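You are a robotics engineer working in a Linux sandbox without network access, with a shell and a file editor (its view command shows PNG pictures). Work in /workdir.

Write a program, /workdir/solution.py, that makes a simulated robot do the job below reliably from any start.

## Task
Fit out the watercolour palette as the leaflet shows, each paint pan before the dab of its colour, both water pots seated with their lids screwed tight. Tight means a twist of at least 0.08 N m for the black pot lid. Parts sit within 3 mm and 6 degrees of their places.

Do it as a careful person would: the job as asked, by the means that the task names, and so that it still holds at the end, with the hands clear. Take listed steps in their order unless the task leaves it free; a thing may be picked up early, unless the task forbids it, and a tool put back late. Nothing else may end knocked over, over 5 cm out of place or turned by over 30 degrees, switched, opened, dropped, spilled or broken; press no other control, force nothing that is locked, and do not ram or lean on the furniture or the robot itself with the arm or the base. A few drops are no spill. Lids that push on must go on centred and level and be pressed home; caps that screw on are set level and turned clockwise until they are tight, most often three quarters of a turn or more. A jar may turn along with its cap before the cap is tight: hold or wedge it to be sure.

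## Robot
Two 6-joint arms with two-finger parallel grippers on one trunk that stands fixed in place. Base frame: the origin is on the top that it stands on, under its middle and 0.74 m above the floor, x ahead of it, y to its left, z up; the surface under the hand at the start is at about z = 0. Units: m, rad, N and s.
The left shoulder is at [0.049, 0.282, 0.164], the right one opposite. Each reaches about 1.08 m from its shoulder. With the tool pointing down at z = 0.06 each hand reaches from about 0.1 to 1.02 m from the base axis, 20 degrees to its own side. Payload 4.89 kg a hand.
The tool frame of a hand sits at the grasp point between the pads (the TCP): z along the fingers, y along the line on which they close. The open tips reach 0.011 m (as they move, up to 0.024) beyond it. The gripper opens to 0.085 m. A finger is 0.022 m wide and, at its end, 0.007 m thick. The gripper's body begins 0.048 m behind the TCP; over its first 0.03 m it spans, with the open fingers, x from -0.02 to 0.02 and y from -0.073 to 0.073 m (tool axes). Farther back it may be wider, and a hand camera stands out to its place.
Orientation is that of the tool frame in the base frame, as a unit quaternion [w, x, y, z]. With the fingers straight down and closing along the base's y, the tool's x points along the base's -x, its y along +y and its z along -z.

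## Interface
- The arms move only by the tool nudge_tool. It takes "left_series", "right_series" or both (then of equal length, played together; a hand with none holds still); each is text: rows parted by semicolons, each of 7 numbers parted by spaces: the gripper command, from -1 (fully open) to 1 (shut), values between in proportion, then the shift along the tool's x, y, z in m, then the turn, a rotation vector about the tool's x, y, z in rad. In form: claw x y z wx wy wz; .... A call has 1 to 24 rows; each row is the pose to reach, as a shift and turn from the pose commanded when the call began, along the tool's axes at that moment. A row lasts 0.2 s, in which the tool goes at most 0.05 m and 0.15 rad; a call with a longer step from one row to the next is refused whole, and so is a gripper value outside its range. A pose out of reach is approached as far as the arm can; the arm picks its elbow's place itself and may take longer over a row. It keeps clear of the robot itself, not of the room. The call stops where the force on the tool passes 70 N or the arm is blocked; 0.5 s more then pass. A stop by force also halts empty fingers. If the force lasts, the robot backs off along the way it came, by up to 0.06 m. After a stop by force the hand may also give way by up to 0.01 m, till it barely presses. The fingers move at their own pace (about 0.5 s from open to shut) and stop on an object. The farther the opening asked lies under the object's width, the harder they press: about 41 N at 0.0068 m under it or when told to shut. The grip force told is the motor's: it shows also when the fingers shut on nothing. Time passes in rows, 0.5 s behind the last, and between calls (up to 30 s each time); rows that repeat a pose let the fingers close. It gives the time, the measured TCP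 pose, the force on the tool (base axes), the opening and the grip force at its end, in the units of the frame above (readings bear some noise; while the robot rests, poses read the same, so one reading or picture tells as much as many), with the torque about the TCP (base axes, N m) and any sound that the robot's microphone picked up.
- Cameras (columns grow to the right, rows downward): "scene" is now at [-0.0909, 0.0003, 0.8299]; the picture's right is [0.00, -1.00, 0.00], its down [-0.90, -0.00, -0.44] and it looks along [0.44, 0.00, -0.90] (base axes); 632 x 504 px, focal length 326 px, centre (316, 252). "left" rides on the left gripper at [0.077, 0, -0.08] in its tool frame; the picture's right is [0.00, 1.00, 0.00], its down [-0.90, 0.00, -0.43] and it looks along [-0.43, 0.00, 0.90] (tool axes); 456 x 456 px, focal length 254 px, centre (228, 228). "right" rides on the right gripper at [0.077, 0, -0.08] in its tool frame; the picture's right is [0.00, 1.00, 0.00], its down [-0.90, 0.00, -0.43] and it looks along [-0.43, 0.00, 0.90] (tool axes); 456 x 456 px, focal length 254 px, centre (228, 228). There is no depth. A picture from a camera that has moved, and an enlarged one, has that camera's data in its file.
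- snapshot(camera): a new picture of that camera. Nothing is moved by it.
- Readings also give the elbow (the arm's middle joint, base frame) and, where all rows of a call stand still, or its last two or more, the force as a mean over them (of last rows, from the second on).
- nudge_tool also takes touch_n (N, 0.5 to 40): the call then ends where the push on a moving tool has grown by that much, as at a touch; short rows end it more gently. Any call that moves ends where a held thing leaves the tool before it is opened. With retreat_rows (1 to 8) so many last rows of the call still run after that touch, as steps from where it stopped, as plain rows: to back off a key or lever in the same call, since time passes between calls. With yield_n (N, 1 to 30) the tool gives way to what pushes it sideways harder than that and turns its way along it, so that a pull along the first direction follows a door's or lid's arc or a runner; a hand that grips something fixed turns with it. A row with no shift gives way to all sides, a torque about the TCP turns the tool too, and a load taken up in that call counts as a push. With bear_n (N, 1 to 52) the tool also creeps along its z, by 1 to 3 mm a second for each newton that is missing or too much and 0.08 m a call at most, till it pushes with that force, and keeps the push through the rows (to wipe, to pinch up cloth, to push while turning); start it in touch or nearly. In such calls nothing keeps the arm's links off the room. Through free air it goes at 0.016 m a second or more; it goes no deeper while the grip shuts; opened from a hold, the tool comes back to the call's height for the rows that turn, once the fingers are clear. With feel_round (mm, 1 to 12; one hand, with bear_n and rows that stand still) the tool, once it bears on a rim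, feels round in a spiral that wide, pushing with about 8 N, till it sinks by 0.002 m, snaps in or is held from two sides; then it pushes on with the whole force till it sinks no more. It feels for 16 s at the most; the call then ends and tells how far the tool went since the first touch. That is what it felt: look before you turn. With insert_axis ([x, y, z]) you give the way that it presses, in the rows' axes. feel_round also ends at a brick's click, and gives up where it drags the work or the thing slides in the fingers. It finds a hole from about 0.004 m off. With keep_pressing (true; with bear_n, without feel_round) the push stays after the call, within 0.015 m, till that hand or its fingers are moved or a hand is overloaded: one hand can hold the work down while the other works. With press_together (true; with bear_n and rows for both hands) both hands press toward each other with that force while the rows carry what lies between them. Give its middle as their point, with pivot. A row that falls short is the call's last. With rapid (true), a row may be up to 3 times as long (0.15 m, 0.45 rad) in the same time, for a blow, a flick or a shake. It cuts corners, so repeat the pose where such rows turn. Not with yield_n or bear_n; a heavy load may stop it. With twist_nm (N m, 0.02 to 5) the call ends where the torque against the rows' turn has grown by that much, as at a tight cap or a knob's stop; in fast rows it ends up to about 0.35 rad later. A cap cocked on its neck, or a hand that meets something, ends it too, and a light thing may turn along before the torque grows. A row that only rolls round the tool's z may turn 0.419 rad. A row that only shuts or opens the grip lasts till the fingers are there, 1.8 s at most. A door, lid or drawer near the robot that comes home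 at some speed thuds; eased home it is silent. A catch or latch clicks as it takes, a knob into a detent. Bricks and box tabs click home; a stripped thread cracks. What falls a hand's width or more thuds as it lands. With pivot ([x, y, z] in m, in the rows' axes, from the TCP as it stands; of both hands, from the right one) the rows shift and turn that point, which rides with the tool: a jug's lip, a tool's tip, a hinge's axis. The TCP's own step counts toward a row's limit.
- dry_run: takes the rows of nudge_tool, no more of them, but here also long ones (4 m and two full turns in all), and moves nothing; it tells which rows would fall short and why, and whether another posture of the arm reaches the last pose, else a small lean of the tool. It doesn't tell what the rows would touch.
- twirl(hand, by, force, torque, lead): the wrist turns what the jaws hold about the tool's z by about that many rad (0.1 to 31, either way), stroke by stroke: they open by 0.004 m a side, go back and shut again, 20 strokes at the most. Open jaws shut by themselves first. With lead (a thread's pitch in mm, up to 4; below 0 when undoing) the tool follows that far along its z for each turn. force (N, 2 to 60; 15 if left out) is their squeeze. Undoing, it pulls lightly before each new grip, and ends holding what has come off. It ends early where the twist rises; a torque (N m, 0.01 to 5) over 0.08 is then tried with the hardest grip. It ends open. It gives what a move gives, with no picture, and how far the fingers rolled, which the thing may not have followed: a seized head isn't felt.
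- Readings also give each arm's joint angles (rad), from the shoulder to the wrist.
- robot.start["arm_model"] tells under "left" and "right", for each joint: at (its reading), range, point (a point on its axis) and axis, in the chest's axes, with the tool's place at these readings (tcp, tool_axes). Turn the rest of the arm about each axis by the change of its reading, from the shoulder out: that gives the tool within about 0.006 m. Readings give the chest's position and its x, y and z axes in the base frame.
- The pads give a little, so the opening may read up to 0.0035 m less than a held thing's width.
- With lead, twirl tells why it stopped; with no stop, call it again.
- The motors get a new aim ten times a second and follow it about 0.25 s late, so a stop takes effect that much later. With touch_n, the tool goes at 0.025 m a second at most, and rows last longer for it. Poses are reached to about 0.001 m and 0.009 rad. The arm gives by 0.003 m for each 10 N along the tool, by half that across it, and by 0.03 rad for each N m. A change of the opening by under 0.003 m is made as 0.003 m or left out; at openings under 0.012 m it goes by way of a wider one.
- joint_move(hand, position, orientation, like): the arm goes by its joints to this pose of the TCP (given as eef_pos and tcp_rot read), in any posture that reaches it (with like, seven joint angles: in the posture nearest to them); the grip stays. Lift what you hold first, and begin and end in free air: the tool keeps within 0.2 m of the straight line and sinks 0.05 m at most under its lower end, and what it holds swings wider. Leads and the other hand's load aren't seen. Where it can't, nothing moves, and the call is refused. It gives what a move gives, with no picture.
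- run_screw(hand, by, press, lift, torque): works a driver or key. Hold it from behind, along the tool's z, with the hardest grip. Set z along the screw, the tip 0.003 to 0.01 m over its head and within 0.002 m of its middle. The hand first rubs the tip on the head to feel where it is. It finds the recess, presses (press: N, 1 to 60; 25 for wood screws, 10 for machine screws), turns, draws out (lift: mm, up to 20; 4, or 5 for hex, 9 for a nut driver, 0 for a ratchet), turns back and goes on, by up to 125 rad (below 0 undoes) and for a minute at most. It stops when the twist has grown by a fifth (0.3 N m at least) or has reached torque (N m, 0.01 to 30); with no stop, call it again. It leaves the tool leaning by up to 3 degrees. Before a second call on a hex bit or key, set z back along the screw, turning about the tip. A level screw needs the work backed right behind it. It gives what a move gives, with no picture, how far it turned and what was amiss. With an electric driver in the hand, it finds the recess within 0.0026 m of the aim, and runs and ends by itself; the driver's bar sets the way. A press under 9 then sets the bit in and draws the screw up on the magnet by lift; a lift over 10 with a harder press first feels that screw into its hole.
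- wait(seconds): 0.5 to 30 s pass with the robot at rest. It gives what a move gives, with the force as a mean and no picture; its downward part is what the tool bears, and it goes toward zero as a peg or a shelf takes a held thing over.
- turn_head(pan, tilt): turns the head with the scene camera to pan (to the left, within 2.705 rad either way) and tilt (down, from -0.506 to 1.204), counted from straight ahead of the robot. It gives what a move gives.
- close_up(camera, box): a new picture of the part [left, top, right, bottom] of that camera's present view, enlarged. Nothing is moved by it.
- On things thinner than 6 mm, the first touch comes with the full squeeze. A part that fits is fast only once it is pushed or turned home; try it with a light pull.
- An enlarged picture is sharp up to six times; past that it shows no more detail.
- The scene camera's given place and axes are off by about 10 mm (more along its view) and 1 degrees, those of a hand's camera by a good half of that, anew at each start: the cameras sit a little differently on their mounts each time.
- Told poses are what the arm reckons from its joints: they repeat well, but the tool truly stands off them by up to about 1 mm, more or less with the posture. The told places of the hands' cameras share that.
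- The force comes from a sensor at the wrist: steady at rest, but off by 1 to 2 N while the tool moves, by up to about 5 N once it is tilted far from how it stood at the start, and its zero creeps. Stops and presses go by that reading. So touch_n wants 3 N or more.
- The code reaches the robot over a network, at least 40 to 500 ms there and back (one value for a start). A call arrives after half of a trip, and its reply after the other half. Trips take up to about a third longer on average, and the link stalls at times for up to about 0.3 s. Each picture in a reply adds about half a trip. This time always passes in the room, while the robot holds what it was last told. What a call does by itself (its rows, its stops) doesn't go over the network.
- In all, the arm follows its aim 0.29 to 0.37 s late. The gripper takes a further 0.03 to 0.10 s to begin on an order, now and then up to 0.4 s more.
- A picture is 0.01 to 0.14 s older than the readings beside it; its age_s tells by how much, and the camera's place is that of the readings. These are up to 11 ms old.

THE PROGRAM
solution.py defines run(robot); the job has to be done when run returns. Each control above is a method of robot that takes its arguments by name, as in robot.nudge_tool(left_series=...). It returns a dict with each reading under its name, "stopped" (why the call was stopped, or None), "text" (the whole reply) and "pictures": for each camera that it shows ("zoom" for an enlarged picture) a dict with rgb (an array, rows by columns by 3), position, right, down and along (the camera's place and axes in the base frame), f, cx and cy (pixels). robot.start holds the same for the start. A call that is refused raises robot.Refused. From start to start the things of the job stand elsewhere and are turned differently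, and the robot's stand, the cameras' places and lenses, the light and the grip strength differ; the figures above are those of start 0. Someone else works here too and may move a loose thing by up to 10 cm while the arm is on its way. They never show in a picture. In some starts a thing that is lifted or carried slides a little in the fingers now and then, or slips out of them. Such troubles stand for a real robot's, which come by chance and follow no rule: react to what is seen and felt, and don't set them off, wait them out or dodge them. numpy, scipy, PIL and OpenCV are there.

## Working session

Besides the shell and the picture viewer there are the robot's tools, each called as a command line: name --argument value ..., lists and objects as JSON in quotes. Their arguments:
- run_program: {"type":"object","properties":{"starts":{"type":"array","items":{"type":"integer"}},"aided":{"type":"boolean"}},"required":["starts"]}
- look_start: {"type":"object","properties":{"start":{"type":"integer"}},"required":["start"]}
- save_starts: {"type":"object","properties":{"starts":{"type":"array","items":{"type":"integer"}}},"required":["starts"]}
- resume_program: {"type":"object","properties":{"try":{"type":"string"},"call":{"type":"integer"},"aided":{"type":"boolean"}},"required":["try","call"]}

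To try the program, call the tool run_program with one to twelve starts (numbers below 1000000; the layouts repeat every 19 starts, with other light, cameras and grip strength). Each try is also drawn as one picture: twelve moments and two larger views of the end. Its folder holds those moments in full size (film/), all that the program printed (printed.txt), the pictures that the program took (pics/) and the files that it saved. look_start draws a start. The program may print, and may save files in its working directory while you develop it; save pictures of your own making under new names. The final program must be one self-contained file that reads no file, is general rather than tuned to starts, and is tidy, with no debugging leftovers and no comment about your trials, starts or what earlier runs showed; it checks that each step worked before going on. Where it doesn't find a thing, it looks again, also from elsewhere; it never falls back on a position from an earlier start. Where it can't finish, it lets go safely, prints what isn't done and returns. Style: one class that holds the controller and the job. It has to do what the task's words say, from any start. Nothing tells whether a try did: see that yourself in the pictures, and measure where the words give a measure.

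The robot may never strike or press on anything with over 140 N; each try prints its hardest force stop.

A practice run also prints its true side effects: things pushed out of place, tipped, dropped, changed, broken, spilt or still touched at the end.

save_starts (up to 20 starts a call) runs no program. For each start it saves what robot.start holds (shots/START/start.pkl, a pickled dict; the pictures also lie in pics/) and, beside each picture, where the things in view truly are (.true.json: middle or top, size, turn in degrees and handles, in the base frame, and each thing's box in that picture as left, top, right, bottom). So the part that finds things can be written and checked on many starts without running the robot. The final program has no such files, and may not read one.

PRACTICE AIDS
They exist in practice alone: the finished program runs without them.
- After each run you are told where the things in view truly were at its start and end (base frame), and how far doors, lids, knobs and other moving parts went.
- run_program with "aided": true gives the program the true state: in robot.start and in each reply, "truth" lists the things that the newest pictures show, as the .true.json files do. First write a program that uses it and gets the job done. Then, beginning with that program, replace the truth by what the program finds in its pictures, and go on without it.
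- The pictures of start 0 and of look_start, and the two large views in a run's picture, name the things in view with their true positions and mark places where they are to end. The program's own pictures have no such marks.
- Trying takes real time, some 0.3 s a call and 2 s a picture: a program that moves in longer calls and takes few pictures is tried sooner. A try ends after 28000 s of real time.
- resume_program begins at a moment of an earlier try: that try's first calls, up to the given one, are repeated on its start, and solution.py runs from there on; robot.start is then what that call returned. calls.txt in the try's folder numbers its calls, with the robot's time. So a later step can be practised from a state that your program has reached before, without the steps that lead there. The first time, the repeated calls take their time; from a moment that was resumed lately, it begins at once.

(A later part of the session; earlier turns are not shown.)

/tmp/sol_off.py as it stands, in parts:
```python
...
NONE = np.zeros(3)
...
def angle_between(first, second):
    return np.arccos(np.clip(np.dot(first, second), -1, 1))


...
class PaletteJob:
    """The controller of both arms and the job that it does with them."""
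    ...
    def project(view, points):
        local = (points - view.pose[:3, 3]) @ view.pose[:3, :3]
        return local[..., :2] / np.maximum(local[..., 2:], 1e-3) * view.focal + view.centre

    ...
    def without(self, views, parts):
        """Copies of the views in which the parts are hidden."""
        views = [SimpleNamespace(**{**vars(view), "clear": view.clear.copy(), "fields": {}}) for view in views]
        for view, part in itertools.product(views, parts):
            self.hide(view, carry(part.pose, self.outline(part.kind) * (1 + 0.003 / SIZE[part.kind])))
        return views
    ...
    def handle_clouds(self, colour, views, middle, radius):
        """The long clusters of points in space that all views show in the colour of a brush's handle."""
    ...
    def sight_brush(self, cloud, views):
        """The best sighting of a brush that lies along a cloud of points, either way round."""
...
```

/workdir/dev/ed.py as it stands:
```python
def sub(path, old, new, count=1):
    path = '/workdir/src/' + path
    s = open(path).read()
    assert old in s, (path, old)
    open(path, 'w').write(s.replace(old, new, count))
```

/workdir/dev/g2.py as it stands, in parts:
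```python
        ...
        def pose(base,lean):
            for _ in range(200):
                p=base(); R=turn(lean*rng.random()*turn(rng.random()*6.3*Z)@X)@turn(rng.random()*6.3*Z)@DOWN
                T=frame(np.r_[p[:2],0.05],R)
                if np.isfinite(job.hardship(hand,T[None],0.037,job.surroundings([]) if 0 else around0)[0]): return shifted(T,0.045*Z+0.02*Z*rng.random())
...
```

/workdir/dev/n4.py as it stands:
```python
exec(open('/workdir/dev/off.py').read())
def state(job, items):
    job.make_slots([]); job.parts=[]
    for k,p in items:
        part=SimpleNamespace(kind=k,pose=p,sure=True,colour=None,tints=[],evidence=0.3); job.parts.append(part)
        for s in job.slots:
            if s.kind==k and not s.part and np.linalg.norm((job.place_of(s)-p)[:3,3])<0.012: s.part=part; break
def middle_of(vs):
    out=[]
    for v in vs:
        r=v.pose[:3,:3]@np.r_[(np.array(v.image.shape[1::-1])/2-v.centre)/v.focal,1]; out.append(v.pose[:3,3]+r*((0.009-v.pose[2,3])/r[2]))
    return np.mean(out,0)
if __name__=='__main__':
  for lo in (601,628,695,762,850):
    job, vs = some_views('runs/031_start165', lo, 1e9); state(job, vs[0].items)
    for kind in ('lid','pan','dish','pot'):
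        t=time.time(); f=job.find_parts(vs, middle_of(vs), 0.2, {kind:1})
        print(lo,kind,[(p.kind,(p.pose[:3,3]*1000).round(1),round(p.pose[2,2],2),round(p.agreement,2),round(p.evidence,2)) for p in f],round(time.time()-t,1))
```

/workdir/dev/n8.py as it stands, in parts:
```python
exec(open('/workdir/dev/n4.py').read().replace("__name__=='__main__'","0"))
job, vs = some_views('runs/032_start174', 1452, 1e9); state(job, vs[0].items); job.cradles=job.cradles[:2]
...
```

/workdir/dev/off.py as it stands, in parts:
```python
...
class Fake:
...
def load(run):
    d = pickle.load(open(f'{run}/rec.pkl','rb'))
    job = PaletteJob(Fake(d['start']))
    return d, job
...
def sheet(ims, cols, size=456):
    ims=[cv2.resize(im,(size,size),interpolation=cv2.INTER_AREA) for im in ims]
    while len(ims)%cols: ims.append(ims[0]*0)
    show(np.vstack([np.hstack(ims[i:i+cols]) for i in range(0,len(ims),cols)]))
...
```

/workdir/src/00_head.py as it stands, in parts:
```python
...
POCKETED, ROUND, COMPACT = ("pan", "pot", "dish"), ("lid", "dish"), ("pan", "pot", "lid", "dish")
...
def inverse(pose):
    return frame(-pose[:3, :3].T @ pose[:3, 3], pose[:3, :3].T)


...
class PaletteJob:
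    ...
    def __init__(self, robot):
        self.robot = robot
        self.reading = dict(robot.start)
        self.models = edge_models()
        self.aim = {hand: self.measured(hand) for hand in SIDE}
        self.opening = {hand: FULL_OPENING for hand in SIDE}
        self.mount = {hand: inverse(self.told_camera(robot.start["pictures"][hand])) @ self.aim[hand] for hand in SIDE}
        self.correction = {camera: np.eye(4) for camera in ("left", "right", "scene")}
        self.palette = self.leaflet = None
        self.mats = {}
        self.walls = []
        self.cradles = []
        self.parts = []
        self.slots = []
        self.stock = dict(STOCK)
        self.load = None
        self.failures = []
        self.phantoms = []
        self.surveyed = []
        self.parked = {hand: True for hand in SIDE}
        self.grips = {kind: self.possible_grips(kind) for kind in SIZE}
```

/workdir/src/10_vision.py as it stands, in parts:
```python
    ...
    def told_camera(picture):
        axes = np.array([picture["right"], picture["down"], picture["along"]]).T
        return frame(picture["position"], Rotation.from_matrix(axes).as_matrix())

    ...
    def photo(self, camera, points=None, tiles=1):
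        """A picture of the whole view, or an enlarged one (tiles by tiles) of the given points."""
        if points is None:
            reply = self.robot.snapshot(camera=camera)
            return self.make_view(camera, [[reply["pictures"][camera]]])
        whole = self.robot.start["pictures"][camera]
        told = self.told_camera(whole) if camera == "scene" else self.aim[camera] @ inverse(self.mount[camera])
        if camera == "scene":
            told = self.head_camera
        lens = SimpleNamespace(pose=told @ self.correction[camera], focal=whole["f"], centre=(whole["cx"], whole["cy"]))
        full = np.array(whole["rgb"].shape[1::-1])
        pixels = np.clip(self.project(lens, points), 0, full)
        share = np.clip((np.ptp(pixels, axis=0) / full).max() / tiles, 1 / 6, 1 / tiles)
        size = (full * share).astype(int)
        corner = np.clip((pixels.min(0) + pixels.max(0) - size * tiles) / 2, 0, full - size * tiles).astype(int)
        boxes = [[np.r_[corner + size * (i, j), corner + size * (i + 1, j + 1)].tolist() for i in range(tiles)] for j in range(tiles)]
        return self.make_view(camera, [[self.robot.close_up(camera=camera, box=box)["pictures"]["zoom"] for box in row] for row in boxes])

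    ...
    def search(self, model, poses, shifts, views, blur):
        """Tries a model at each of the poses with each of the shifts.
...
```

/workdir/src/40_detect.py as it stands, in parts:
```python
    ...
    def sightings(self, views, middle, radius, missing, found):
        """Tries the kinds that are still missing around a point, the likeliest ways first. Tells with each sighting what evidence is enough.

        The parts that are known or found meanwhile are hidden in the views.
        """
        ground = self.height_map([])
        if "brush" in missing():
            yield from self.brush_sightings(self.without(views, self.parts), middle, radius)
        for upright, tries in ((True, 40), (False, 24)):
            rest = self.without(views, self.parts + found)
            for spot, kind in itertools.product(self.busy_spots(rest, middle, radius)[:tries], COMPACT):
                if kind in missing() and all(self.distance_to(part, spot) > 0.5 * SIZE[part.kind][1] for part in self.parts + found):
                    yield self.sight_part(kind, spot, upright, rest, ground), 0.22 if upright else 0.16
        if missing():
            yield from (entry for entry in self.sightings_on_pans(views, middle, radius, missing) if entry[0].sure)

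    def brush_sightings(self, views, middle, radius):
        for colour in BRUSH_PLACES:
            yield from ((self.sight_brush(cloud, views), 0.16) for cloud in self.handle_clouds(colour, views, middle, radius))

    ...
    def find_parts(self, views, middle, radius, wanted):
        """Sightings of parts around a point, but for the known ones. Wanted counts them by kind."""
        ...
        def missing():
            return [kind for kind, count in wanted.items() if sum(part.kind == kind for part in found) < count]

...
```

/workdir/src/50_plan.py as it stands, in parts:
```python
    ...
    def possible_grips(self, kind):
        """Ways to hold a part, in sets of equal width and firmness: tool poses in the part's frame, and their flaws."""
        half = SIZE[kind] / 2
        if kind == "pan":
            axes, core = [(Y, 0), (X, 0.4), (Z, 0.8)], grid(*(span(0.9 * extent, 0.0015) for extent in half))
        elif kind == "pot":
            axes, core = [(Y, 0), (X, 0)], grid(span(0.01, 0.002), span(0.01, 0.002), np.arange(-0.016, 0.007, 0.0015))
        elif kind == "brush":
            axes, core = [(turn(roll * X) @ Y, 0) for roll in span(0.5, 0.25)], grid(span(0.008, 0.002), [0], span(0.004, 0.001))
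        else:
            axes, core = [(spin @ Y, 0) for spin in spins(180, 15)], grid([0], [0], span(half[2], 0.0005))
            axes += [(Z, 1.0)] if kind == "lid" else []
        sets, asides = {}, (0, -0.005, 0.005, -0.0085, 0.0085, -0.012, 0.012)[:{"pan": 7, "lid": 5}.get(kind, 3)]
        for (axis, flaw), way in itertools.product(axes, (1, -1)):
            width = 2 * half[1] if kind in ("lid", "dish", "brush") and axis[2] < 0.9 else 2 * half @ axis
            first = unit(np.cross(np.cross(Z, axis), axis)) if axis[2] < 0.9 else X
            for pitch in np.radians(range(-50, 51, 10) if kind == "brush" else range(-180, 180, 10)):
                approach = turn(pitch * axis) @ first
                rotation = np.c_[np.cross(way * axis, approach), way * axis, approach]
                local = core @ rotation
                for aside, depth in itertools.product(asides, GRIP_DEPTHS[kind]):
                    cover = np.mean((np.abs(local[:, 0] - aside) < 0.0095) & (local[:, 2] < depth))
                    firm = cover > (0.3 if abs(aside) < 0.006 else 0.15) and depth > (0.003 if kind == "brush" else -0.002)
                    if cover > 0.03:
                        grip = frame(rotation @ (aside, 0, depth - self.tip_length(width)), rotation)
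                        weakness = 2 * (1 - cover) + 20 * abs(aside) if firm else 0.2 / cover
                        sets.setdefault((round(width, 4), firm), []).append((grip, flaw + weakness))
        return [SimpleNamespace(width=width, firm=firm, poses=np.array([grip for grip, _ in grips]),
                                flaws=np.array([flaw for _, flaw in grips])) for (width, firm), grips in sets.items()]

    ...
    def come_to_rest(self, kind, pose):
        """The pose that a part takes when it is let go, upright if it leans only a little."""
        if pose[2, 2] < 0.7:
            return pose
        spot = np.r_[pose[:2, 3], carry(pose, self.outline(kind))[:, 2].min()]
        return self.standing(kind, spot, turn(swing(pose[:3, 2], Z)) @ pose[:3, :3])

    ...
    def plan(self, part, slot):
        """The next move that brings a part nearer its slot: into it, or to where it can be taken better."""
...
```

View /workdir/runs/033_start182/film.png

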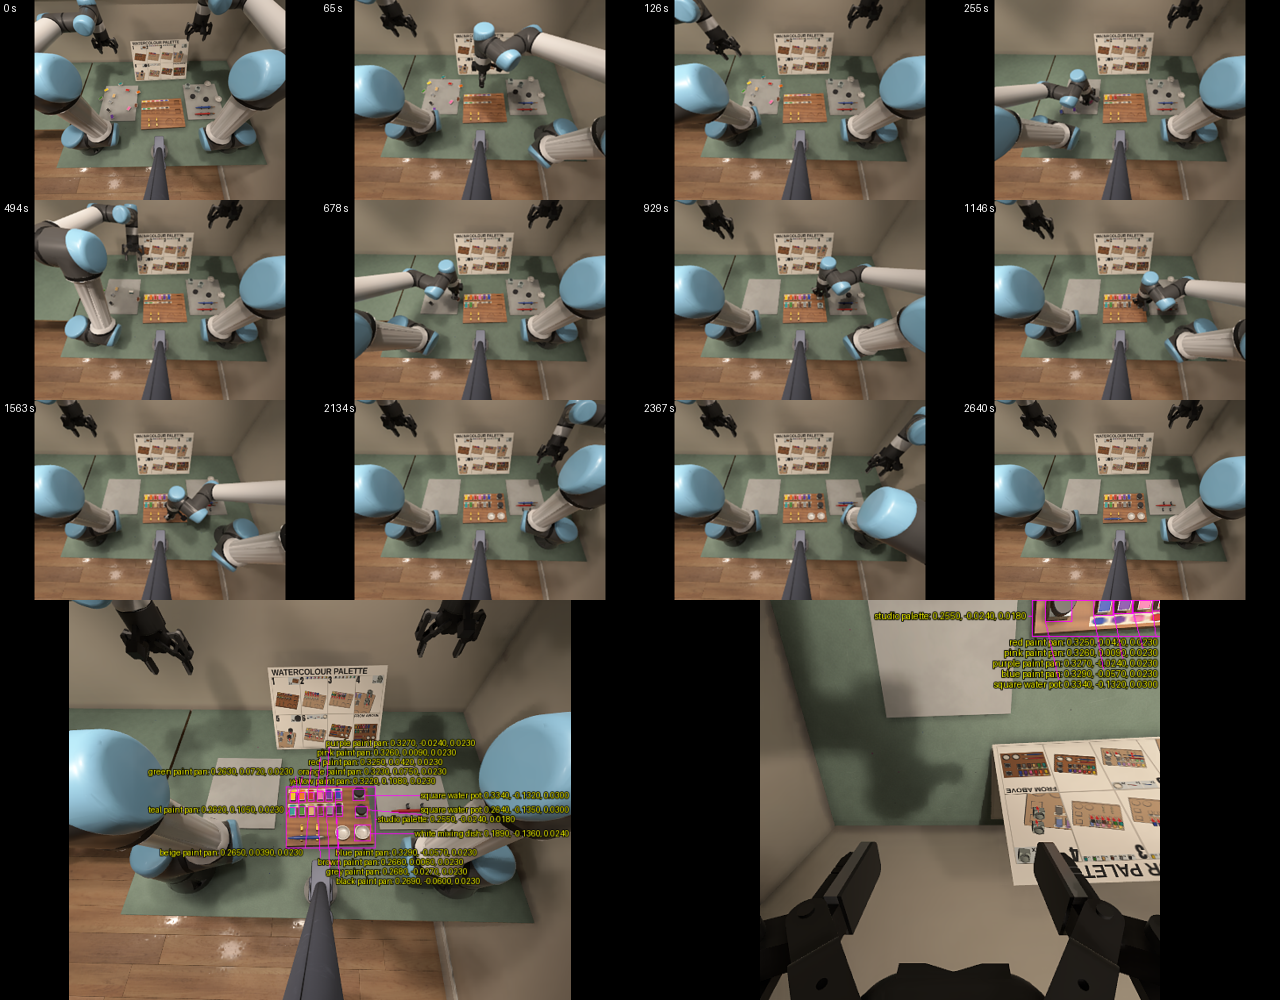

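```bash
cd /workdir; export OMP_NUM_THREADS=1 OPENBLAS_NUM_THREADS=1; cat dev/chk.py | head -40; cat > dev/n11.py <<'E'
exec(open('/workdir/dev/n4.py').read().replace("__name__=='__main__'","0"))
import pickle
if not os.path.exists('/tmp/n11.pkl'):
    d, job = load('runs/033_start182'); keep=[v for v in d['dbg'] if v['tag']=='stock' and (682<v['call']<=775 or 965<v['call']<=995 or 1089<v['call']<=1137 or 1570<v['call']<=1594 or 1834<v['call']<1860)]
    pickle.dump((d['start'],{k:d.get(k) for k in ('mats','palette','leaflet','correction','cradles','walls')},keep),open('/tmp/n11.pkl','wb')); del d
start,st,keep=pickle.load(open('/tmp/n11.pkl','rb'))
job=PaletteJob(Fake(start))
for k,v in st.items(): setattr(job,k,v or [] if k=='walls' else v)
groups={}
for v in keep:
    v = dict(v); im = cv2.imdecode(v.pop('rgb'), 1).astype(np.float32); cl = cv2.imdecode(v.pop('clear'), 0).astype(np.float32)
    groups.setdefault(v['call'],[]).append(SimpleNamespace(**v, image=im, clear=cl, fields={}))
if __name__=='__main__':
  print([(c[:3,3]*1000).round() for c in job.cradles]); ims=[]
  for call,vs in groups.items():
    state(job, vs[0].items); mid=middle_of(vs)
    print(call,len(vs),mid,[(p.kind,(p.pose[:3,3]*1000).round()) for p in job.parts if p.kind=='brush'])
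    for name,rest in (('hid',job.without(vs,job.parts)),('open',job.without(vs,[p for p in job.parts if p.kind!='brush']))):
      for col in ('red','blue'):
        for cloud in job.handle_clouds(col,rest,mid,0.19):
            s=job.sight_brush(cloud,rest); print('  ',name,col,len(cloud),(s.pose[:3,3]*1000).round(),s.pose[:3,0].round(2),round(s.agreement,2),round(s.evidence,2),s.plausible,s.colour)
    if call in (706,727,774):
      for v in vs:
        c=job.project(v,np.array([0.28,-0.325,0.02])).astype(int); im=np.clip(v.image*(0.6+0.4*job.without([v],job.parts)[0].clear[...,None]),0,255).astype(np.uint8)
        ims.append(cv2.getRectSubPix(im,(340,340),(float(c[0]),float(c[1]))))
  sheet(ims,3,400)
E
python dev/n11.py
```

```text
# end-state check of dev runs: truth for pans and pots, refit in the last views for lids, brushes and dishes
exec(open('/workdir/dev/off.py').read())
import re
NAMES='yellow orange red pink purple blue teal green beige brown grey black'.split()
for run in sys.argv[1:]:
    run=run.replace('runs/',''); d,job,vs=dbg_views('runs/'+run); job.make_slots([])
    tr=[r['truth'] for _,_,r in d['log'] if isinstance(r,dict) and r.get('truth')]
    last={}
    for T in tr[-30:]:
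        for t in T: last[t['name']]=t
    pal=last['studio palette']; P=frame(pal['centre'][:2]+[0.02],turn(np.radians(pal['yaw'])*Z)); p0=next(t for t in d['start']['truth'] if 'palette' in t['name'])
    e=[np.linalg.norm(np.array(last[n+' paint pan']['centre'])-(P@s.place)[:3,3])*1000 for n,s in zip(NAMES,job.slots)]
    tilt=max(last[n+' paint pan']['tilt'] for n in NAMES)
    views=[v for v in vs if v.tag=='stock'][-3:]; out=[]
    for s in job.slots[14:]:
        place=job.place_of(s); m=job.showing(s.kind,place)
        q=job.fit(m,place,views,(0.003,0.002,0.0015,0.001),[0.005,0.005,0.003,0.1,0.1,0.1]); g=gap(job.aligned(s.kind,q,place),place)
        out.append(f"{s.kind[0]}{g[0]*1000:.1f}/{np.degrees(g[1]):.0f}"+('' if job.agreement(m,q,views,0.0008)>0.8 else '?')+('' if job.borne_out(s.kind,q,views).any() else ' REVERSED'))
    log=open(f'runs/{run}/log.txt').read()
    c={k:len(re.findall(k,log)) for k in ('FEEL','press FAILED','holds FAILED','again FAILED','go FAILED','screw FAILED','palette FAILED','held FAILED','NONE','STOP','SOUND')}
    print(run,f"pans {max(e):.1f} tilt {tilt} pal {np.linalg.norm(np.subtract(pal['centre'],p0['centre']))*1000:.0f}",' '.join(out),'maxtries',max(s.tries for s in d['slots']),{k.replace(' FAILED',''):v for k,v in c.items() if v})
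[array([ 243., -321.,    9.]), array([ 293., -335.,    9.]), array([ 292., -337.,    9.]), array([ 293., -335.,    9.])]
692 1 [ 0.2125 -0.2192  0.009 ] [('brush', array([ 293., -335.,   23.]))]
699 1 [ 0.2517 -0.251   0.009 ] [('brush', array([ 293., -335.,   23.]))]
706 1 [ 0.2236 -0.2799  0.009 ] [('brush', array([ 293., -335.,   23.]))]
713 1 [ 0.1983 -0.2329  0.009 ] [('brush', array([ 293., -335.,   23.])), ('brush', array([ 277., -320.,   24.]))]
720 1 [ 0.2424 -0.226   0.009 ] [('brush', array([ 293., -335.,   23.])), ('brush', array([ 277., -320.,   24.]))]
727 1 [ 0.2383 -0.2724  0.009 ] [('brush', array([ 293., -335.,   23.])), ('brush', array([ 277., -320.,   24.]))]
736 1 [0.3423 0.2549 0.009 ] [('brush', array([ 293., -335.,   23.])), ('brush', array([ 277., -320.,   24.]))]
743 1 [0.3578 0.3157 0.009 ] [('brush', array([ 293., -335.,   23.])), ('brush', array([ 277., -320.,   24.]))]
750 1 [0.3268 0.3216 0.009 ] [('brush', array([ 293., -335.,   23.])), ('brush', array([ 277., -320.,   24.]))]
759 1 [ 0.316  -0.3062  0.009 ] [('brush', array([ 293., -335.,   22.])), ('brush', array([ 283., -324.,   29.]))]
767 1 [ 0.3566 -0.2999  0.009 ] [('brush', array([ 293., -335.,   22.])), ('brush', array([ 283., -324.,   29.]))]
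774 1 [ 0.3529 -0.3523  0.009 ] [('brush', array([ 293., -335.,   22.])), ('brush', array([ 283., -324.,   29.]))]
979 1 [ 0.2615 -0.3016  0.009 ] [('brush', array([ 276., -321.,   15.]))]
987 1 [ 0.3033 -0.3319  0.009 ] [('brush', array([ 276., -321.,   15.]))]
994 1 [ 0.2734 -0.3627  0.009 ] [('brush', array([ 276., -321.,   15.]))]
1098 1 [0.3622 0.2761 0.009 ] [('brush', array([ 276., -321.,   15.]))]
1105 1 [0.3349 0.3344 0.009 ] [('brush', array([ 276., -321.,   15.]))]
1112 1 [0.3281 0.3037 0.009 ] [('brush', array([ 276., -321.,   15.]))]
1121 1 [ 0.3184 -0.3309  0.009 ] [('brush', array([ 276., -321.,   15.]))]
1128 1 [ 0.3317 -0.289   0.009 ] [('brush', array([ 276., -321.,   15.]))]
1136 1 [ 0.3601 -0.3295  0.009 ] [('brush', array([ 276., -321.,   15.]))]
1579 1 [ 0.316  -0.3572  0.009 ] [('brush', array([ 276., -321.,   15.])), ('brush', array([ 292., -337.,   36.]))]
1586 1 [ 0.3166 -0.3     0.009 ] [('brush', array([ 276., -321.,   15.])), ('brush', array([ 292., -337.,   36.]))]
1593 1 [ 0.3533 -0.3079  0.009 ] [('brush', array([ 276., -321.,   15.])), ('brush', array([ 292., -337.,   36.]))]
1841 1 [ 0.2729 -0.3519  0.009 ] [('brush', array([ 277., -321.,   16.])), ('brush', array([164.,  40.,  34.]))]
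1848 1 [ 0.242  -0.2982  0.009 ] [('brush', array([ 277., -321.,   16.])), ('brush', array([164.,  40.,  34.]))]
1855 1 [ 0.241  -0.3581  0.009 ] [('brush', array([ 277., -321.,   16.])), ('brush', array([164.,  40.,  34.]))]
```

View /tmp/v.png

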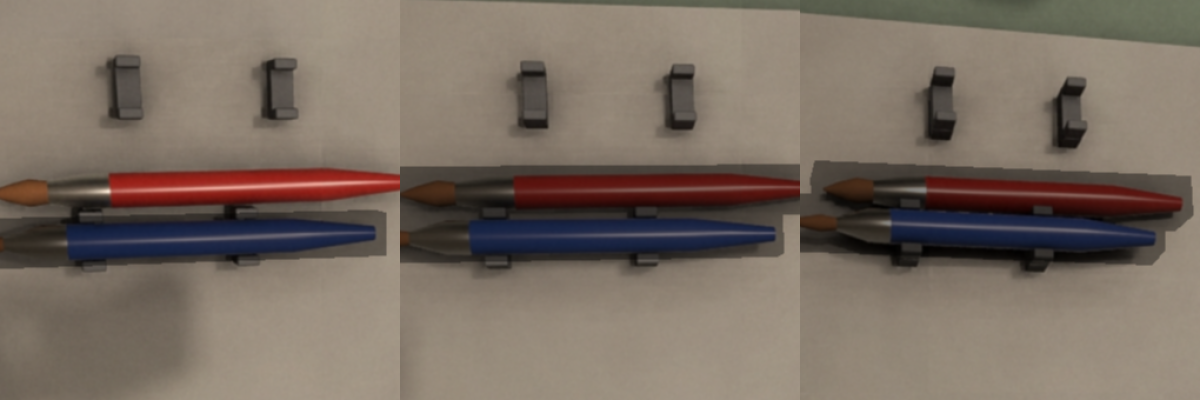

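```bash
cd /workdir; export OMP_NUM_THREADS=1 OPENBLAS_NUM_THREADS=1; python - <<'E'
s=open('dev/n11.py').read()
s=s.replace("for v in keep:\n","for i,v in enumerate(keep):\n").replace("groups.setdefault(v['call'],[])","groups.setdefault(keep[i//3*3+2]['call'],[])")
s=s.replace("    state(job, vs[0].items); mid=middle_of(vs)\n","    state(job, vs[0].items); mid=middle_of(vs); job.parts=[p for p in job.parts if not(p.kind=='brush' and p.pose[2,3]>0.0235 and p.pose[1,3]<0)]\n    if mid[1]>0: continue\n")
s=s.replace("(706,727,774)","(706,774,1136)")
open('dev/n11.py','w').write(s)
E
python dev/n11.py
```

```text
[array([ 243., -321.,    9.]), array([ 293., -335.,    9.]), array([ 292., -337.,    9.]), array([ 293., -335.,    9.])]
706 3 [ 0.2293 -0.25    0.009 ] [('brush', array([ 293., -335.,   23.]))]
   hid red 1798 [ 278. -320.    5.] [ 0.06 -0.99 -0.09] 0.73 0.18 True red
   open red 941 [ 276. -321.   16.] [ 0.04 -1.   -0.01] 0.96 0.39 True red
   open blue 861 [ 293. -335.   23.] [ 0.02 -1.   -0.01] 0.96 0.39 True blue
727 3 [ 0.2263 -0.2438  0.009 ] [('brush', array([ 293., -335.,   23.]))]
   hid red 1688 [ 277. -320.   23.] [ 0.01 -0.99 -0.13] 0.73 0.18 True red
   open red 929 [ 276. -320.   15.] [ 0.04 -1.    0.  ] 0.96 0.39 True red
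   open blue 736 [ 293. -335.   23.] [ 0.03 -1.   -0.  ] 0.94 0.38 True blue
774 3 [ 0.3418 -0.3195  0.009 ] [('brush', array([ 293., -335.,   22.]))]
   hid red 1108 [ 282. -316.   26.] [ 0.04 -1.    0.03] 0.68 0.11 True red
   open red 732 [ 276. -321.   15.] [ 0.04 -1.    0.01] 0.98 0.41 True red
   open blue 729 [ 293. -335.   23.] [ 0.03 -1.   -0.  ] 0.96 0.39 True blue
994 3 [ 0.2794 -0.3321  0.009 ] [('brush', array([ 276., -321.,   15.]))]
   hid blue 1483 [ 293. -335.   26.] [ 0.03 -0.99 -0.09] 0.87 0.27 True blue
   open red 897 [ 276. -321.   15.] [ 0.04 -1.    0.  ] 0.98 0.41 True red
   open blue 887 [ 293. -335.   23.] [ 0.03 -1.   -0.  ] 0.96 0.39 True blue
1136 3 [ 0.3367 -0.3164  0.009 ] [('brush', array([ 276., -321.,   15.]))]
   hid blue 1105 [ 291. -336.   16.] [ 0.02 -1.   -0.02] 0.74 0.14 True blue
   open red 629 [ 276. -321.   15.] [ 0.04 -1.    0.01] 0.97 0.39 True red
   open blue 678 [ 293. -335.   23.] [ 0.03 -1.   -0.  ] 0.95 0.38 True blue
1593 3 [ 0.3286 -0.3217  0.009 ] [('brush', array([ 276., -321.,   15.]))]
   hid blue 1549 [ 292. -337.   36.] [ 0.02 -1.   -0.01] 0.75 0.19 True blue
   open red 812 [ 276. -321.   15.] [ 0.04 -1.    0.01] 0.98 0.41 True red
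   open blue 807 [ 293. -335.   23.] [ 0.02 -1.   -0.  ] 0.97 0.4 True blue
1855 3 [ 0.252  -0.3361  0.009 ] [('brush', array([ 277., -321.,   16.])), ('brush', array([164.,  40.,  34.]))]
   open red 479 [ 277. -321.   14.] [ 0.03 -1.    0.04] 0.8 0.27 True red
```

View /tmp/v.png

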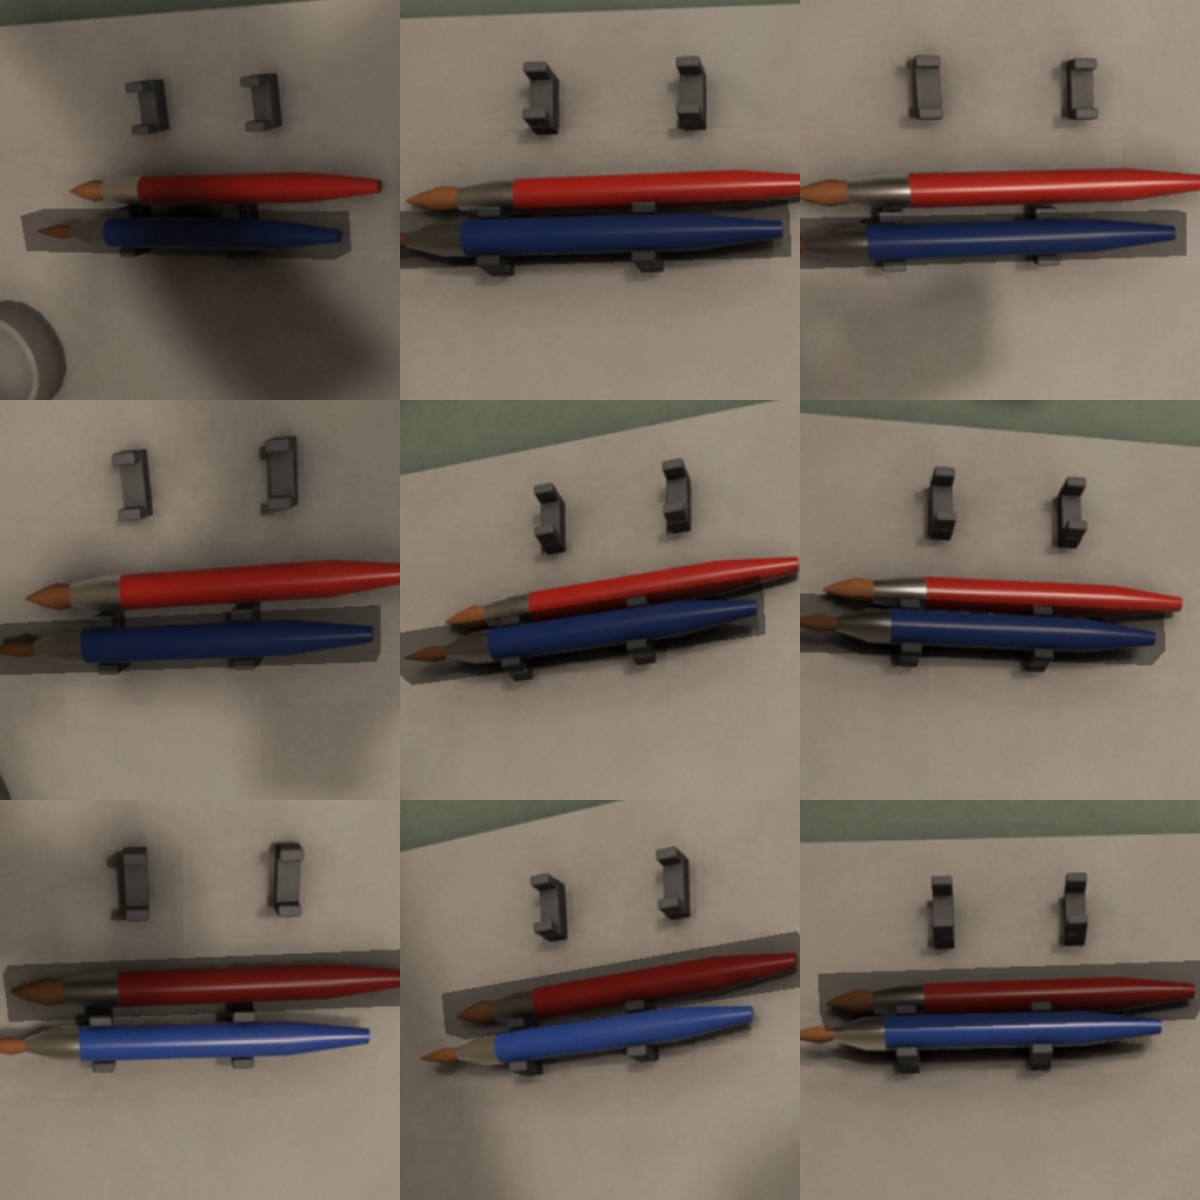

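```bash
cd /workdir; export OMP_NUM_THREADS=1 OPENBLAS_NUM_THREADS=1; sed -n 221,227p runs/033_start182/log.txt; sed -n 334,351p runs/033_start182/log.txt; cat > /tmp/e.py <<'E'
exec(open('/workdir/dev/ed.py').read())
sub('40_detect.py','''            yield from self.brush_sightings(self.without(views, self.parts), middle, radius)
''','''            yield from self.brush_sightings(self.without(views, [part for part in self.parts if part.kind != "brush"]), middle, radius)
''')
sub('50_plan.py','''[:{"pan": 7, "lid": 5}.get(kind, 3)]''','''[:{"pan": 7, "brush": 7, "lid": 5}.get(kind, 3)]''')
E
python /tmp/e.py; cat dev/n9.py; cat > dev/n12.py <<'E'
exec(open('/workdir/dev/n11.py').read().replace("if __name__=='__main__':\n  print","if 0:\n  print"))
job.cradles=job.cradles[:2]
def show_plan(job,part,slot):
    t=time.time(); m=job.plan(part,slot)
    if not m: print('  NONE',round(time.time()-t,1)); return None
    tool=part.pose@m.grip
    print('  ',m.hand,'slot' if m.slot else 'stage',(m.goal[:3,3]*1000).round(),'cost',round(m.cost,2),'grip',(m.grip[:3,3]*1000).round(1),'lean',np.degrees(angle_between(tool[:3,2],-Z)).round(),round(time.time()-t,1)); return m
for call in (706,1855):
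    vs=groups[call]; state(job,vs[0].items); job.parts=[p for p in job.parts if not(p.kind=='brush' and abs(p.pose[0,3]-0.277)<0.003)]
    for p in job.parts:
        if p.kind=='brush': p.colour='blue'
    f=job.find_parts(vs,middle_of(vs),0.19,{'brush':1}); print(call,[(p.colour,(p.pose[:3,3]*1000).round(),p.sure) for p in f]); job.parts+=f
    red=f[0]; slots={s.colour:s for s in job.slots if s.kind=='brush'}
    m=show_plan(job,red,slots['red'])
    if call==706: show_plan(job,[p for p in job.parts if p.colour=='blue'][0],slots['blue'])
    if m and not m.slot:
        red.pose=job.come_to_rest('brush',m.goal); show_plan(job,red,slots['red'])
E
python dev/n12.py
```

```text
 1496 #965   palette ag [] n 0 d[0. 0. 0.] r[0. 0. 0.]
 1496 #965 STOCK [ 0.48 -0.5   0.01] r0.20 views 2 cpu 1 gone [] new 0 [] missing {'brush': np.int64(1)}
 1496 #965 PLAN blue brush try 1 brush@[ 293 -335   23] tilt 0 right cost 0.04 w 0.012 lean 0/0 
 1506 #969   again ag 0.98 d[ 0.35  0.39 -0.28] r[-1.  -0.   0.2]
 1533 #994   palette ag [0.9 0.9] n 175 d[-0.3  -0.13  0.  ] r[0. 0. 0.]
 1533 #994 STOCK [ 0.29 -0.34  0.01] r0.19 views 3 cpu 1 gone [] new 1 ['brush@[ 276 -321   15] tilt 0 ag 0.98 ev 0.41'] missing {}
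 1533 #994   pick FAILED
 2390 #1723   palette ag [0.84 0.84] n 143 d[ 0.12 -0.08  0.  ] r[ 0.  0. -0.]
 2390 #1723 STOCK [ 0.28 -0.32  0.01] r0.19 views 3 cpu 1 gone [] new 0 [] missing {}
 2390 #1723 PLAN blue brush try 1 brush@[ 293 -335   23] tilt 0 right cost 0.44 w 0.012 lean 29/11 STAGE [ 0.39 -0.33  0.02] tilt 17
 2401 #1727   again ag 0.94 d[ 0.23 -0.37 -0.06] r[ 1.1  0.  -0.8]
 2416 #1735   held ag [0.75 0.82 0.88 0.84 0.86 0.84] d[-0.01  0.04  5.67] r[ -0.  -15.4   0.2]
 2416 #1735 PLAN blue brush try 2 brush@[ 293 -335   23] tilt 1 right cost 0.42 w 0.012 lean 33/32 
 2424 #1739   held ag [0.77 0.77 0.8  0.88 0.88 0.85] d[-0.   -0.17 -1.87] r[-0.   5.5 -0. ]
 2424 #1740   palette ag [] n 17 d[0. 0. 0.] r[0. 0. 0.]
 2431 #1743   press d[0.11 0.25 0.94] r[ 0.1 -0.1  0.1] F [-0.5 -0.1  1. ] calls 3
 2437 #1748   again ag 0.96 d[-0.59 -1.24 -0.42] r[ 1.1  0.  -0.8]
 2437 #1749   palette ag [0.84 0.85] n 65 d[-0.38  0.89  0.  ] r[0. 0. 0.]
 2437 #1749 PLAN blue brush try 3 brush@[164  39  34] tilt 1 right cost 0.01 w 0.012 lean 1/0 
 2448 #1754   again ag 0.97 d[ 0.81  0.81 -0.16] r[-1.3 -0.1  0.6]
 2460 #1762   held ag [0.72 0.72 0.71 0.8  0.82 0.79] d[-0.01  0.13 -1.26] r[-0.   0.3  0. ]
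 2460 #1763   palette ag [0.94 0.94] n 71 d[0.67 0.33 0.  ] r[ 0.  0. -0.]
 2467 #1766   press d[ 0.21 -0.35 -0.04] r[ 0.1 -0.4 -0.2] F [0.  0.9 1.3] calls 3
 2472 #1770   again ag 0.98 d[ 0.05 -0.03 -0.15] r[-0.5 -0.  -0. ]
 2472 #1771   palette ag [0.93 0.93] n 91 d[-0.06 -0.03  0.  ] r[0. 0. 0.]
exec(open('/workdir/dev/n4.py').read().replace("__name__=='__main__'","0"))
def setup(run, lo):
    job, vs = some_views(run, lo, 1e9, 'stock', 1); state(job, vs[0].items)
    for p in job.parts:
        if p.kind=='brush': p.colour='red'
    d=pickle.load(open(run+'/rec.pkl','rb'))
    return job
lean = lambda T: np.degrees(angle_between(-T[:3, 2], Z))
def chain(job, part, slot):
    for i in range(6):
        t=time.time(); m=job.plan(part,slot)
        print('  ',(part.pose[:3,3]*1000).round(),f'tilt {np.degrees(angle_between(part.pose[:3,2],Z)):.0f}', m and f"{m.hand} cost {m.cost:.2f} lean {lean(part.pose @ m.grip):.0f}/{lean(m.goal @ m.grip):.0f} -> {(m.goal[:3,3]*1000).round()} tilt {np.degrees(angle_between(m.goal[:3,2],Z)):.0f} {'SLOT' if m.slot else ''}", f'cpu {time.time()-t:.1f}',flush=True)
        if not m or m.slot: return bool(m)
        part.pose=job.come_to_rest(part.kind,m.goal)
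if __name__=='__main__':
  for run,lo,at in (('170',491,None),('170',491,(0.165,-0.14,0.0075)),('174',510,None),('174',510,(0.348,-0.231,0.0165)),('177',600,None),('177',644,None)):
    job=setup('runs/032_start'+run,lo); print(run,lo)
    part=min((p for p in job.parts if p.kind=='lid'),key=lambda p:p.pose[2,2])
    if at: part.pose[:3,3]=at
    slot=next(s for s in job.slots if s.kind=='lid' and not s.part)
    chain(job,part,slot)
706 [('red', array([ 276., -321.,   16.]), np.True_)]
  NONE 0.1
   right stage [ 388. -338.   36.] cost 2.52 grip [-4.  11.2 20.5] lean 47.0 1.1
1855 [('red', array([ 277., -321.,   14.]), np.True_)]
   right slot [200.  42.  34.] cost 2.79 grip [ 4.3  0.  23.4] lean 22.0 0.1
```

```bash
cd /workdir; export OMP_NUM_THREADS=1 OPENBLAS_NUM_THREADS=1; cat > /tmp/e.py <<'E'
exec(open('/workdir/dev/ed.py').read())
sub('10_vision.py','''        told = self.told_camera(whole) if camera == "scene" else self.aim[camera] @ inverse(self.mount[camera])
        if camera == "scene":
            told = self.head_camera
''','''        told = self.head_camera if camera == "scene" else self.aim[camera] @ inverse(self.mount[camera])
''')
sub('00_head.py','''        self.palette = self.leaflet = None
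''','''        self.head_camera = self.told_camera(robot.start["pictures"]["scene"])
        self.palette = self.leaflet = None
''')
sub('40_detect.py','''        if "brush" in missing():
            yield from self.brush_sightings(self.without(views, [part for part in self.parts if part.kind != "brush"]), middle, radius)
''','''        if "brush" in missing():
            compact = [part for part in self.parts if part.kind in COMPACT]
            yield from self.brush_sightings(self.without(views, compact), middle, radius)
''')
E
python /tmp/e.py; dev/build.sh final; python - <<'E'
import ast,re,collections
src=open('/workdir/solution.py').read(); t=ast.parse(src)
defs=[n.name for n in ast.walk(t) if isinstance(n,ast.FunctionDef)]+[x.id for n in t.body if isinstance(n,ast.Assign) for tg in n.targets for x in ast.walk(tg) if isinstance(x,ast.Name)]
words=collections.Counter(re.findall(r'\w+',src))
print('unused',[d for d in defs if words[d]<2])
for f in ast.walk(t):
    if isinstance(f,ast.FunctionDef):
        st={n.id for n in ast.walk(f) if isinstance(n,ast.Name) and isinstance(n.ctx,ast.Store)}|{a.arg for a in f.args.args}
        ld={n.id for n in ast.walk(f) if isinstance(n,ast.Name) and isinstance(n.ctx,ast.Load)}
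        u=st-ld-{'_'}
        if u: print(f.name,u)
print(max(map(len,src.splitlines())), sum(len(l)>140 for l in src.splitlines()))
print([l for l in src.splitlines() if re.search(r'truth|open\(|pickle|DBG|trial|earlier run',l)])
E
cat dev/n5.py; (timeout 500 python dev/n5.py 2>&1 | tail -8); python dev/n12.py; cat dev/chk2.py
```

```text
1820 solution.py
unused ['__init__']
148 6
[]
exec(open('/workdir/dev/off.py').read())
E=[]
for run in sorted(glob.glob('/tmp/br/*')):
    job, vs = some_views(run,0,1e9); job.cradles=[]; job.make_slots([])
    t=time.time(); f=job.find_parts(vs, job.mats['right'][:3,3], 0.22, {'brush':2})
    ref=[p for k,p in vs[0].items if k=='brush']
    out=[]
    for p in f:
        r=min(ref,key=lambda r:gap(r,p.pose)[0]); d,a=gap(r,p.pose); E.append((d*1000,np.degrees(a),p.agreement,p.evidence)); out.append(f'{p.colour} {d*1000:.1f}mm {np.degrees(a):.1f}deg ag {p.agreement:.2f} ev {p.evidence:.2f}')
    if len(f)!=2 or max(e[0] for e in E[-2:])>0.7 or max(e[1] for e in E[-2:])>0.7 or min(e[2] for e in E[-2:])<0.85: print(run,out,round(time.time()-t,1),flush=True)
print(len(E)); print(np.percentile(E,[0,5,50,95,100],axis=0))
/tmp/br/028_start145 ['red 0.0mm 0.0deg ag 0.97 ev 0.40', 'blue 0.4mm 1.8deg ag 0.95 ev 0.39'] 2.3
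/tmp/br/031_start164 ['red 0.0mm 0.0deg ag 0.97 ev 0.39', 'blue 0.1mm 1.0deg ag 0.95 ev 0.38'] 2.2
124
[[ 0.0022  0.0005  0.7238  0.2106]
 [ 0.0029  0.0021  0.9176  0.3595]
 [ 0.014   0.0177  0.9445  0.3799]
 [ 0.1992  0.3967  0.9674  0.3955]
 [15.1576  2.9482  0.9881  0.4139]]
706 [('red', array([ 276., -321.,   16.]), np.True_)]
  NONE 0.1
   right stage [ 388. -338.   36.] cost 2.52 grip [-4.  11.2 20.5] lean 47.0 1.1
1855 [('red', array([ 277., -321.,   14.]), np.True_)]
   right slot [200.  42.  34.] cost 2.79 grip [ 4.3  0.  23.4] lean 22.0 0.1
# end-state check of clean runs from their last three tiled views
exec(open('/workdir/dev/off.py').read())
d0, _ = load('runs/028_start138'); tops=[]
for run in sys.argv[1:]:
    job=PaletteJob(Fake(d0['start'])); job.palette=np.eye(4); job.make_slots([])
    z=sorted(glob.glob(run+'/pics/*_zoom.png'),key=lambda f:int(os.path.basename(f).split('_')[0]))[-12:]
    P=[pic(f) for f in z]
    views=[job.make_view('scene',[P[k:k+2],P[k+2:k+4]]) for k in (0,4,8)]
    o=np.array([v.pose[:3,3] for v in views]); 
    v=views[0]; ray=v.pose[:3,:3]@np.r_[(np.array(v.image.shape[1::-1])/2-v.centre)/v.focal,1]; mid=v.pose[:3,3]+ray*(0.02-v.pose[2,3])/ray[2]
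    M=job.models['palette']
    c=job.search(M,[frame(mid,turn(y*Z)) for y in np.radians(np.arange(0,360,2))],grid(span(0.036,0.003),span(0.036,0.003),[0]),[v],0.002)[0]
    job.palette=c; sc=[]
    seen=[job.sight_palette(v) for v in views]; pal=job.levelled(seen[0][0],0.02)
    for v,(p,s) in zip(views,seen):
        p=job.fit(M,p,[v],(0.001,0.0007,0.0005),[1,1,1,0.03,0.03,1]); v.pose=pal@inverse(p)@v.pose; sc.append(round(float(s),2))
    job.palette=pal; out=[]; pans=[]
    for s in job.slots:
        if s.kind=='pot': continue
        place=job.place_of(s); m=job.showing(s.kind,place)
        q=job.fit(m,place,views,(0.003,0.002,0.0015,0.001) if s.kind!='pan' else (0.002,0.0015,0.001),[0.005,0.005,0.003,0.1,0.1,0.1]); g=gap(job.aligned(s.kind,q,place),place)
        flag=('' if job.agreement(m,q,views,0.0008)>0.75 else '?')+('' if job.borne_out(s.kind,q,views).any() else ' REVERSED')
        if s.kind=='pan': pans.append((g[0]*1000,np.degrees(g[1])))
        else: out.append(f"{s.kind[0]}{g[0]*1000:.1f}/{np.degrees(g[1]):.0f}"+(f"(z{(q-place)[2,3]*1000:+.1f})" if s.kind=='lid' else '')+flag)
    print(run[5:],sc,'pans %.1f/%.0f'%tuple(np.max(pans,0)),*out,open(run+'/printed.txt').read().strip())
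    xs,ys=np.meshgrid(np.linspace(-0.165,0.165,440),np.linspace(0.125,-0.125,333))
    v=min(views,key=lambda v:np.linalg.norm((v.pose-pal)[:2,3]))
    im=np.clip(sample(v.image,job.project(v,carry(pal,np.dstack([xs,ys,0*xs+0.006])))),0,255).astype(np.uint8)
    cv2.putText(im,run.split('start')[1],(5,18),0,0.6,(255,255,0),2); tops.append(im)
while len(tops)%4: tops.append(tops[0]*0)
show(np.vstack([np.hstack(tops[i:i+4]) for i in range(0,len(tops),4)]))
```

```bash
cd /workdir; export OMP_NUM_THREADS=1 OPENBLAS_NUM_THREADS=1; timeout 550 python dev/n5.py 2>&1 | head -12
```

```text
/tmp/br/027_start137 ['red 15.2mm 1.0deg ag 0.75 ev 0.23', 'blue 11.7mm 1.5deg ag 0.72 ev 0.21'] 2.3
/tmp/br/028_start141 ['red 1.9mm 2.9deg ag 0.94 ev 0.37', 'blue 0.0mm 0.0deg ag 0.93 ev 0.37'] 1.9
/tmp/br/028_start145 ['red 0.0mm 0.0deg ag 0.97 ev 0.40', 'blue 0.4mm 1.8deg ag 0.95 ev 0.39'] 1.9
/tmp/br/031_start164 ['red 0.0mm 0.0deg ag 0.97 ev 0.39', 'blue 0.1mm 1.0deg ag 0.95 ev 0.38'] 2.4
124
[[ 0.0022  0.0005  0.7238  0.2106]
 [ 0.0029  0.0021  0.9176  0.3595]
 [ 0.014   0.0177  0.9445  0.3799]
 [ 0.1992  0.3967  0.9674  0.3955]
 [15.1576  2.9482  0.9881  0.4139]]
```

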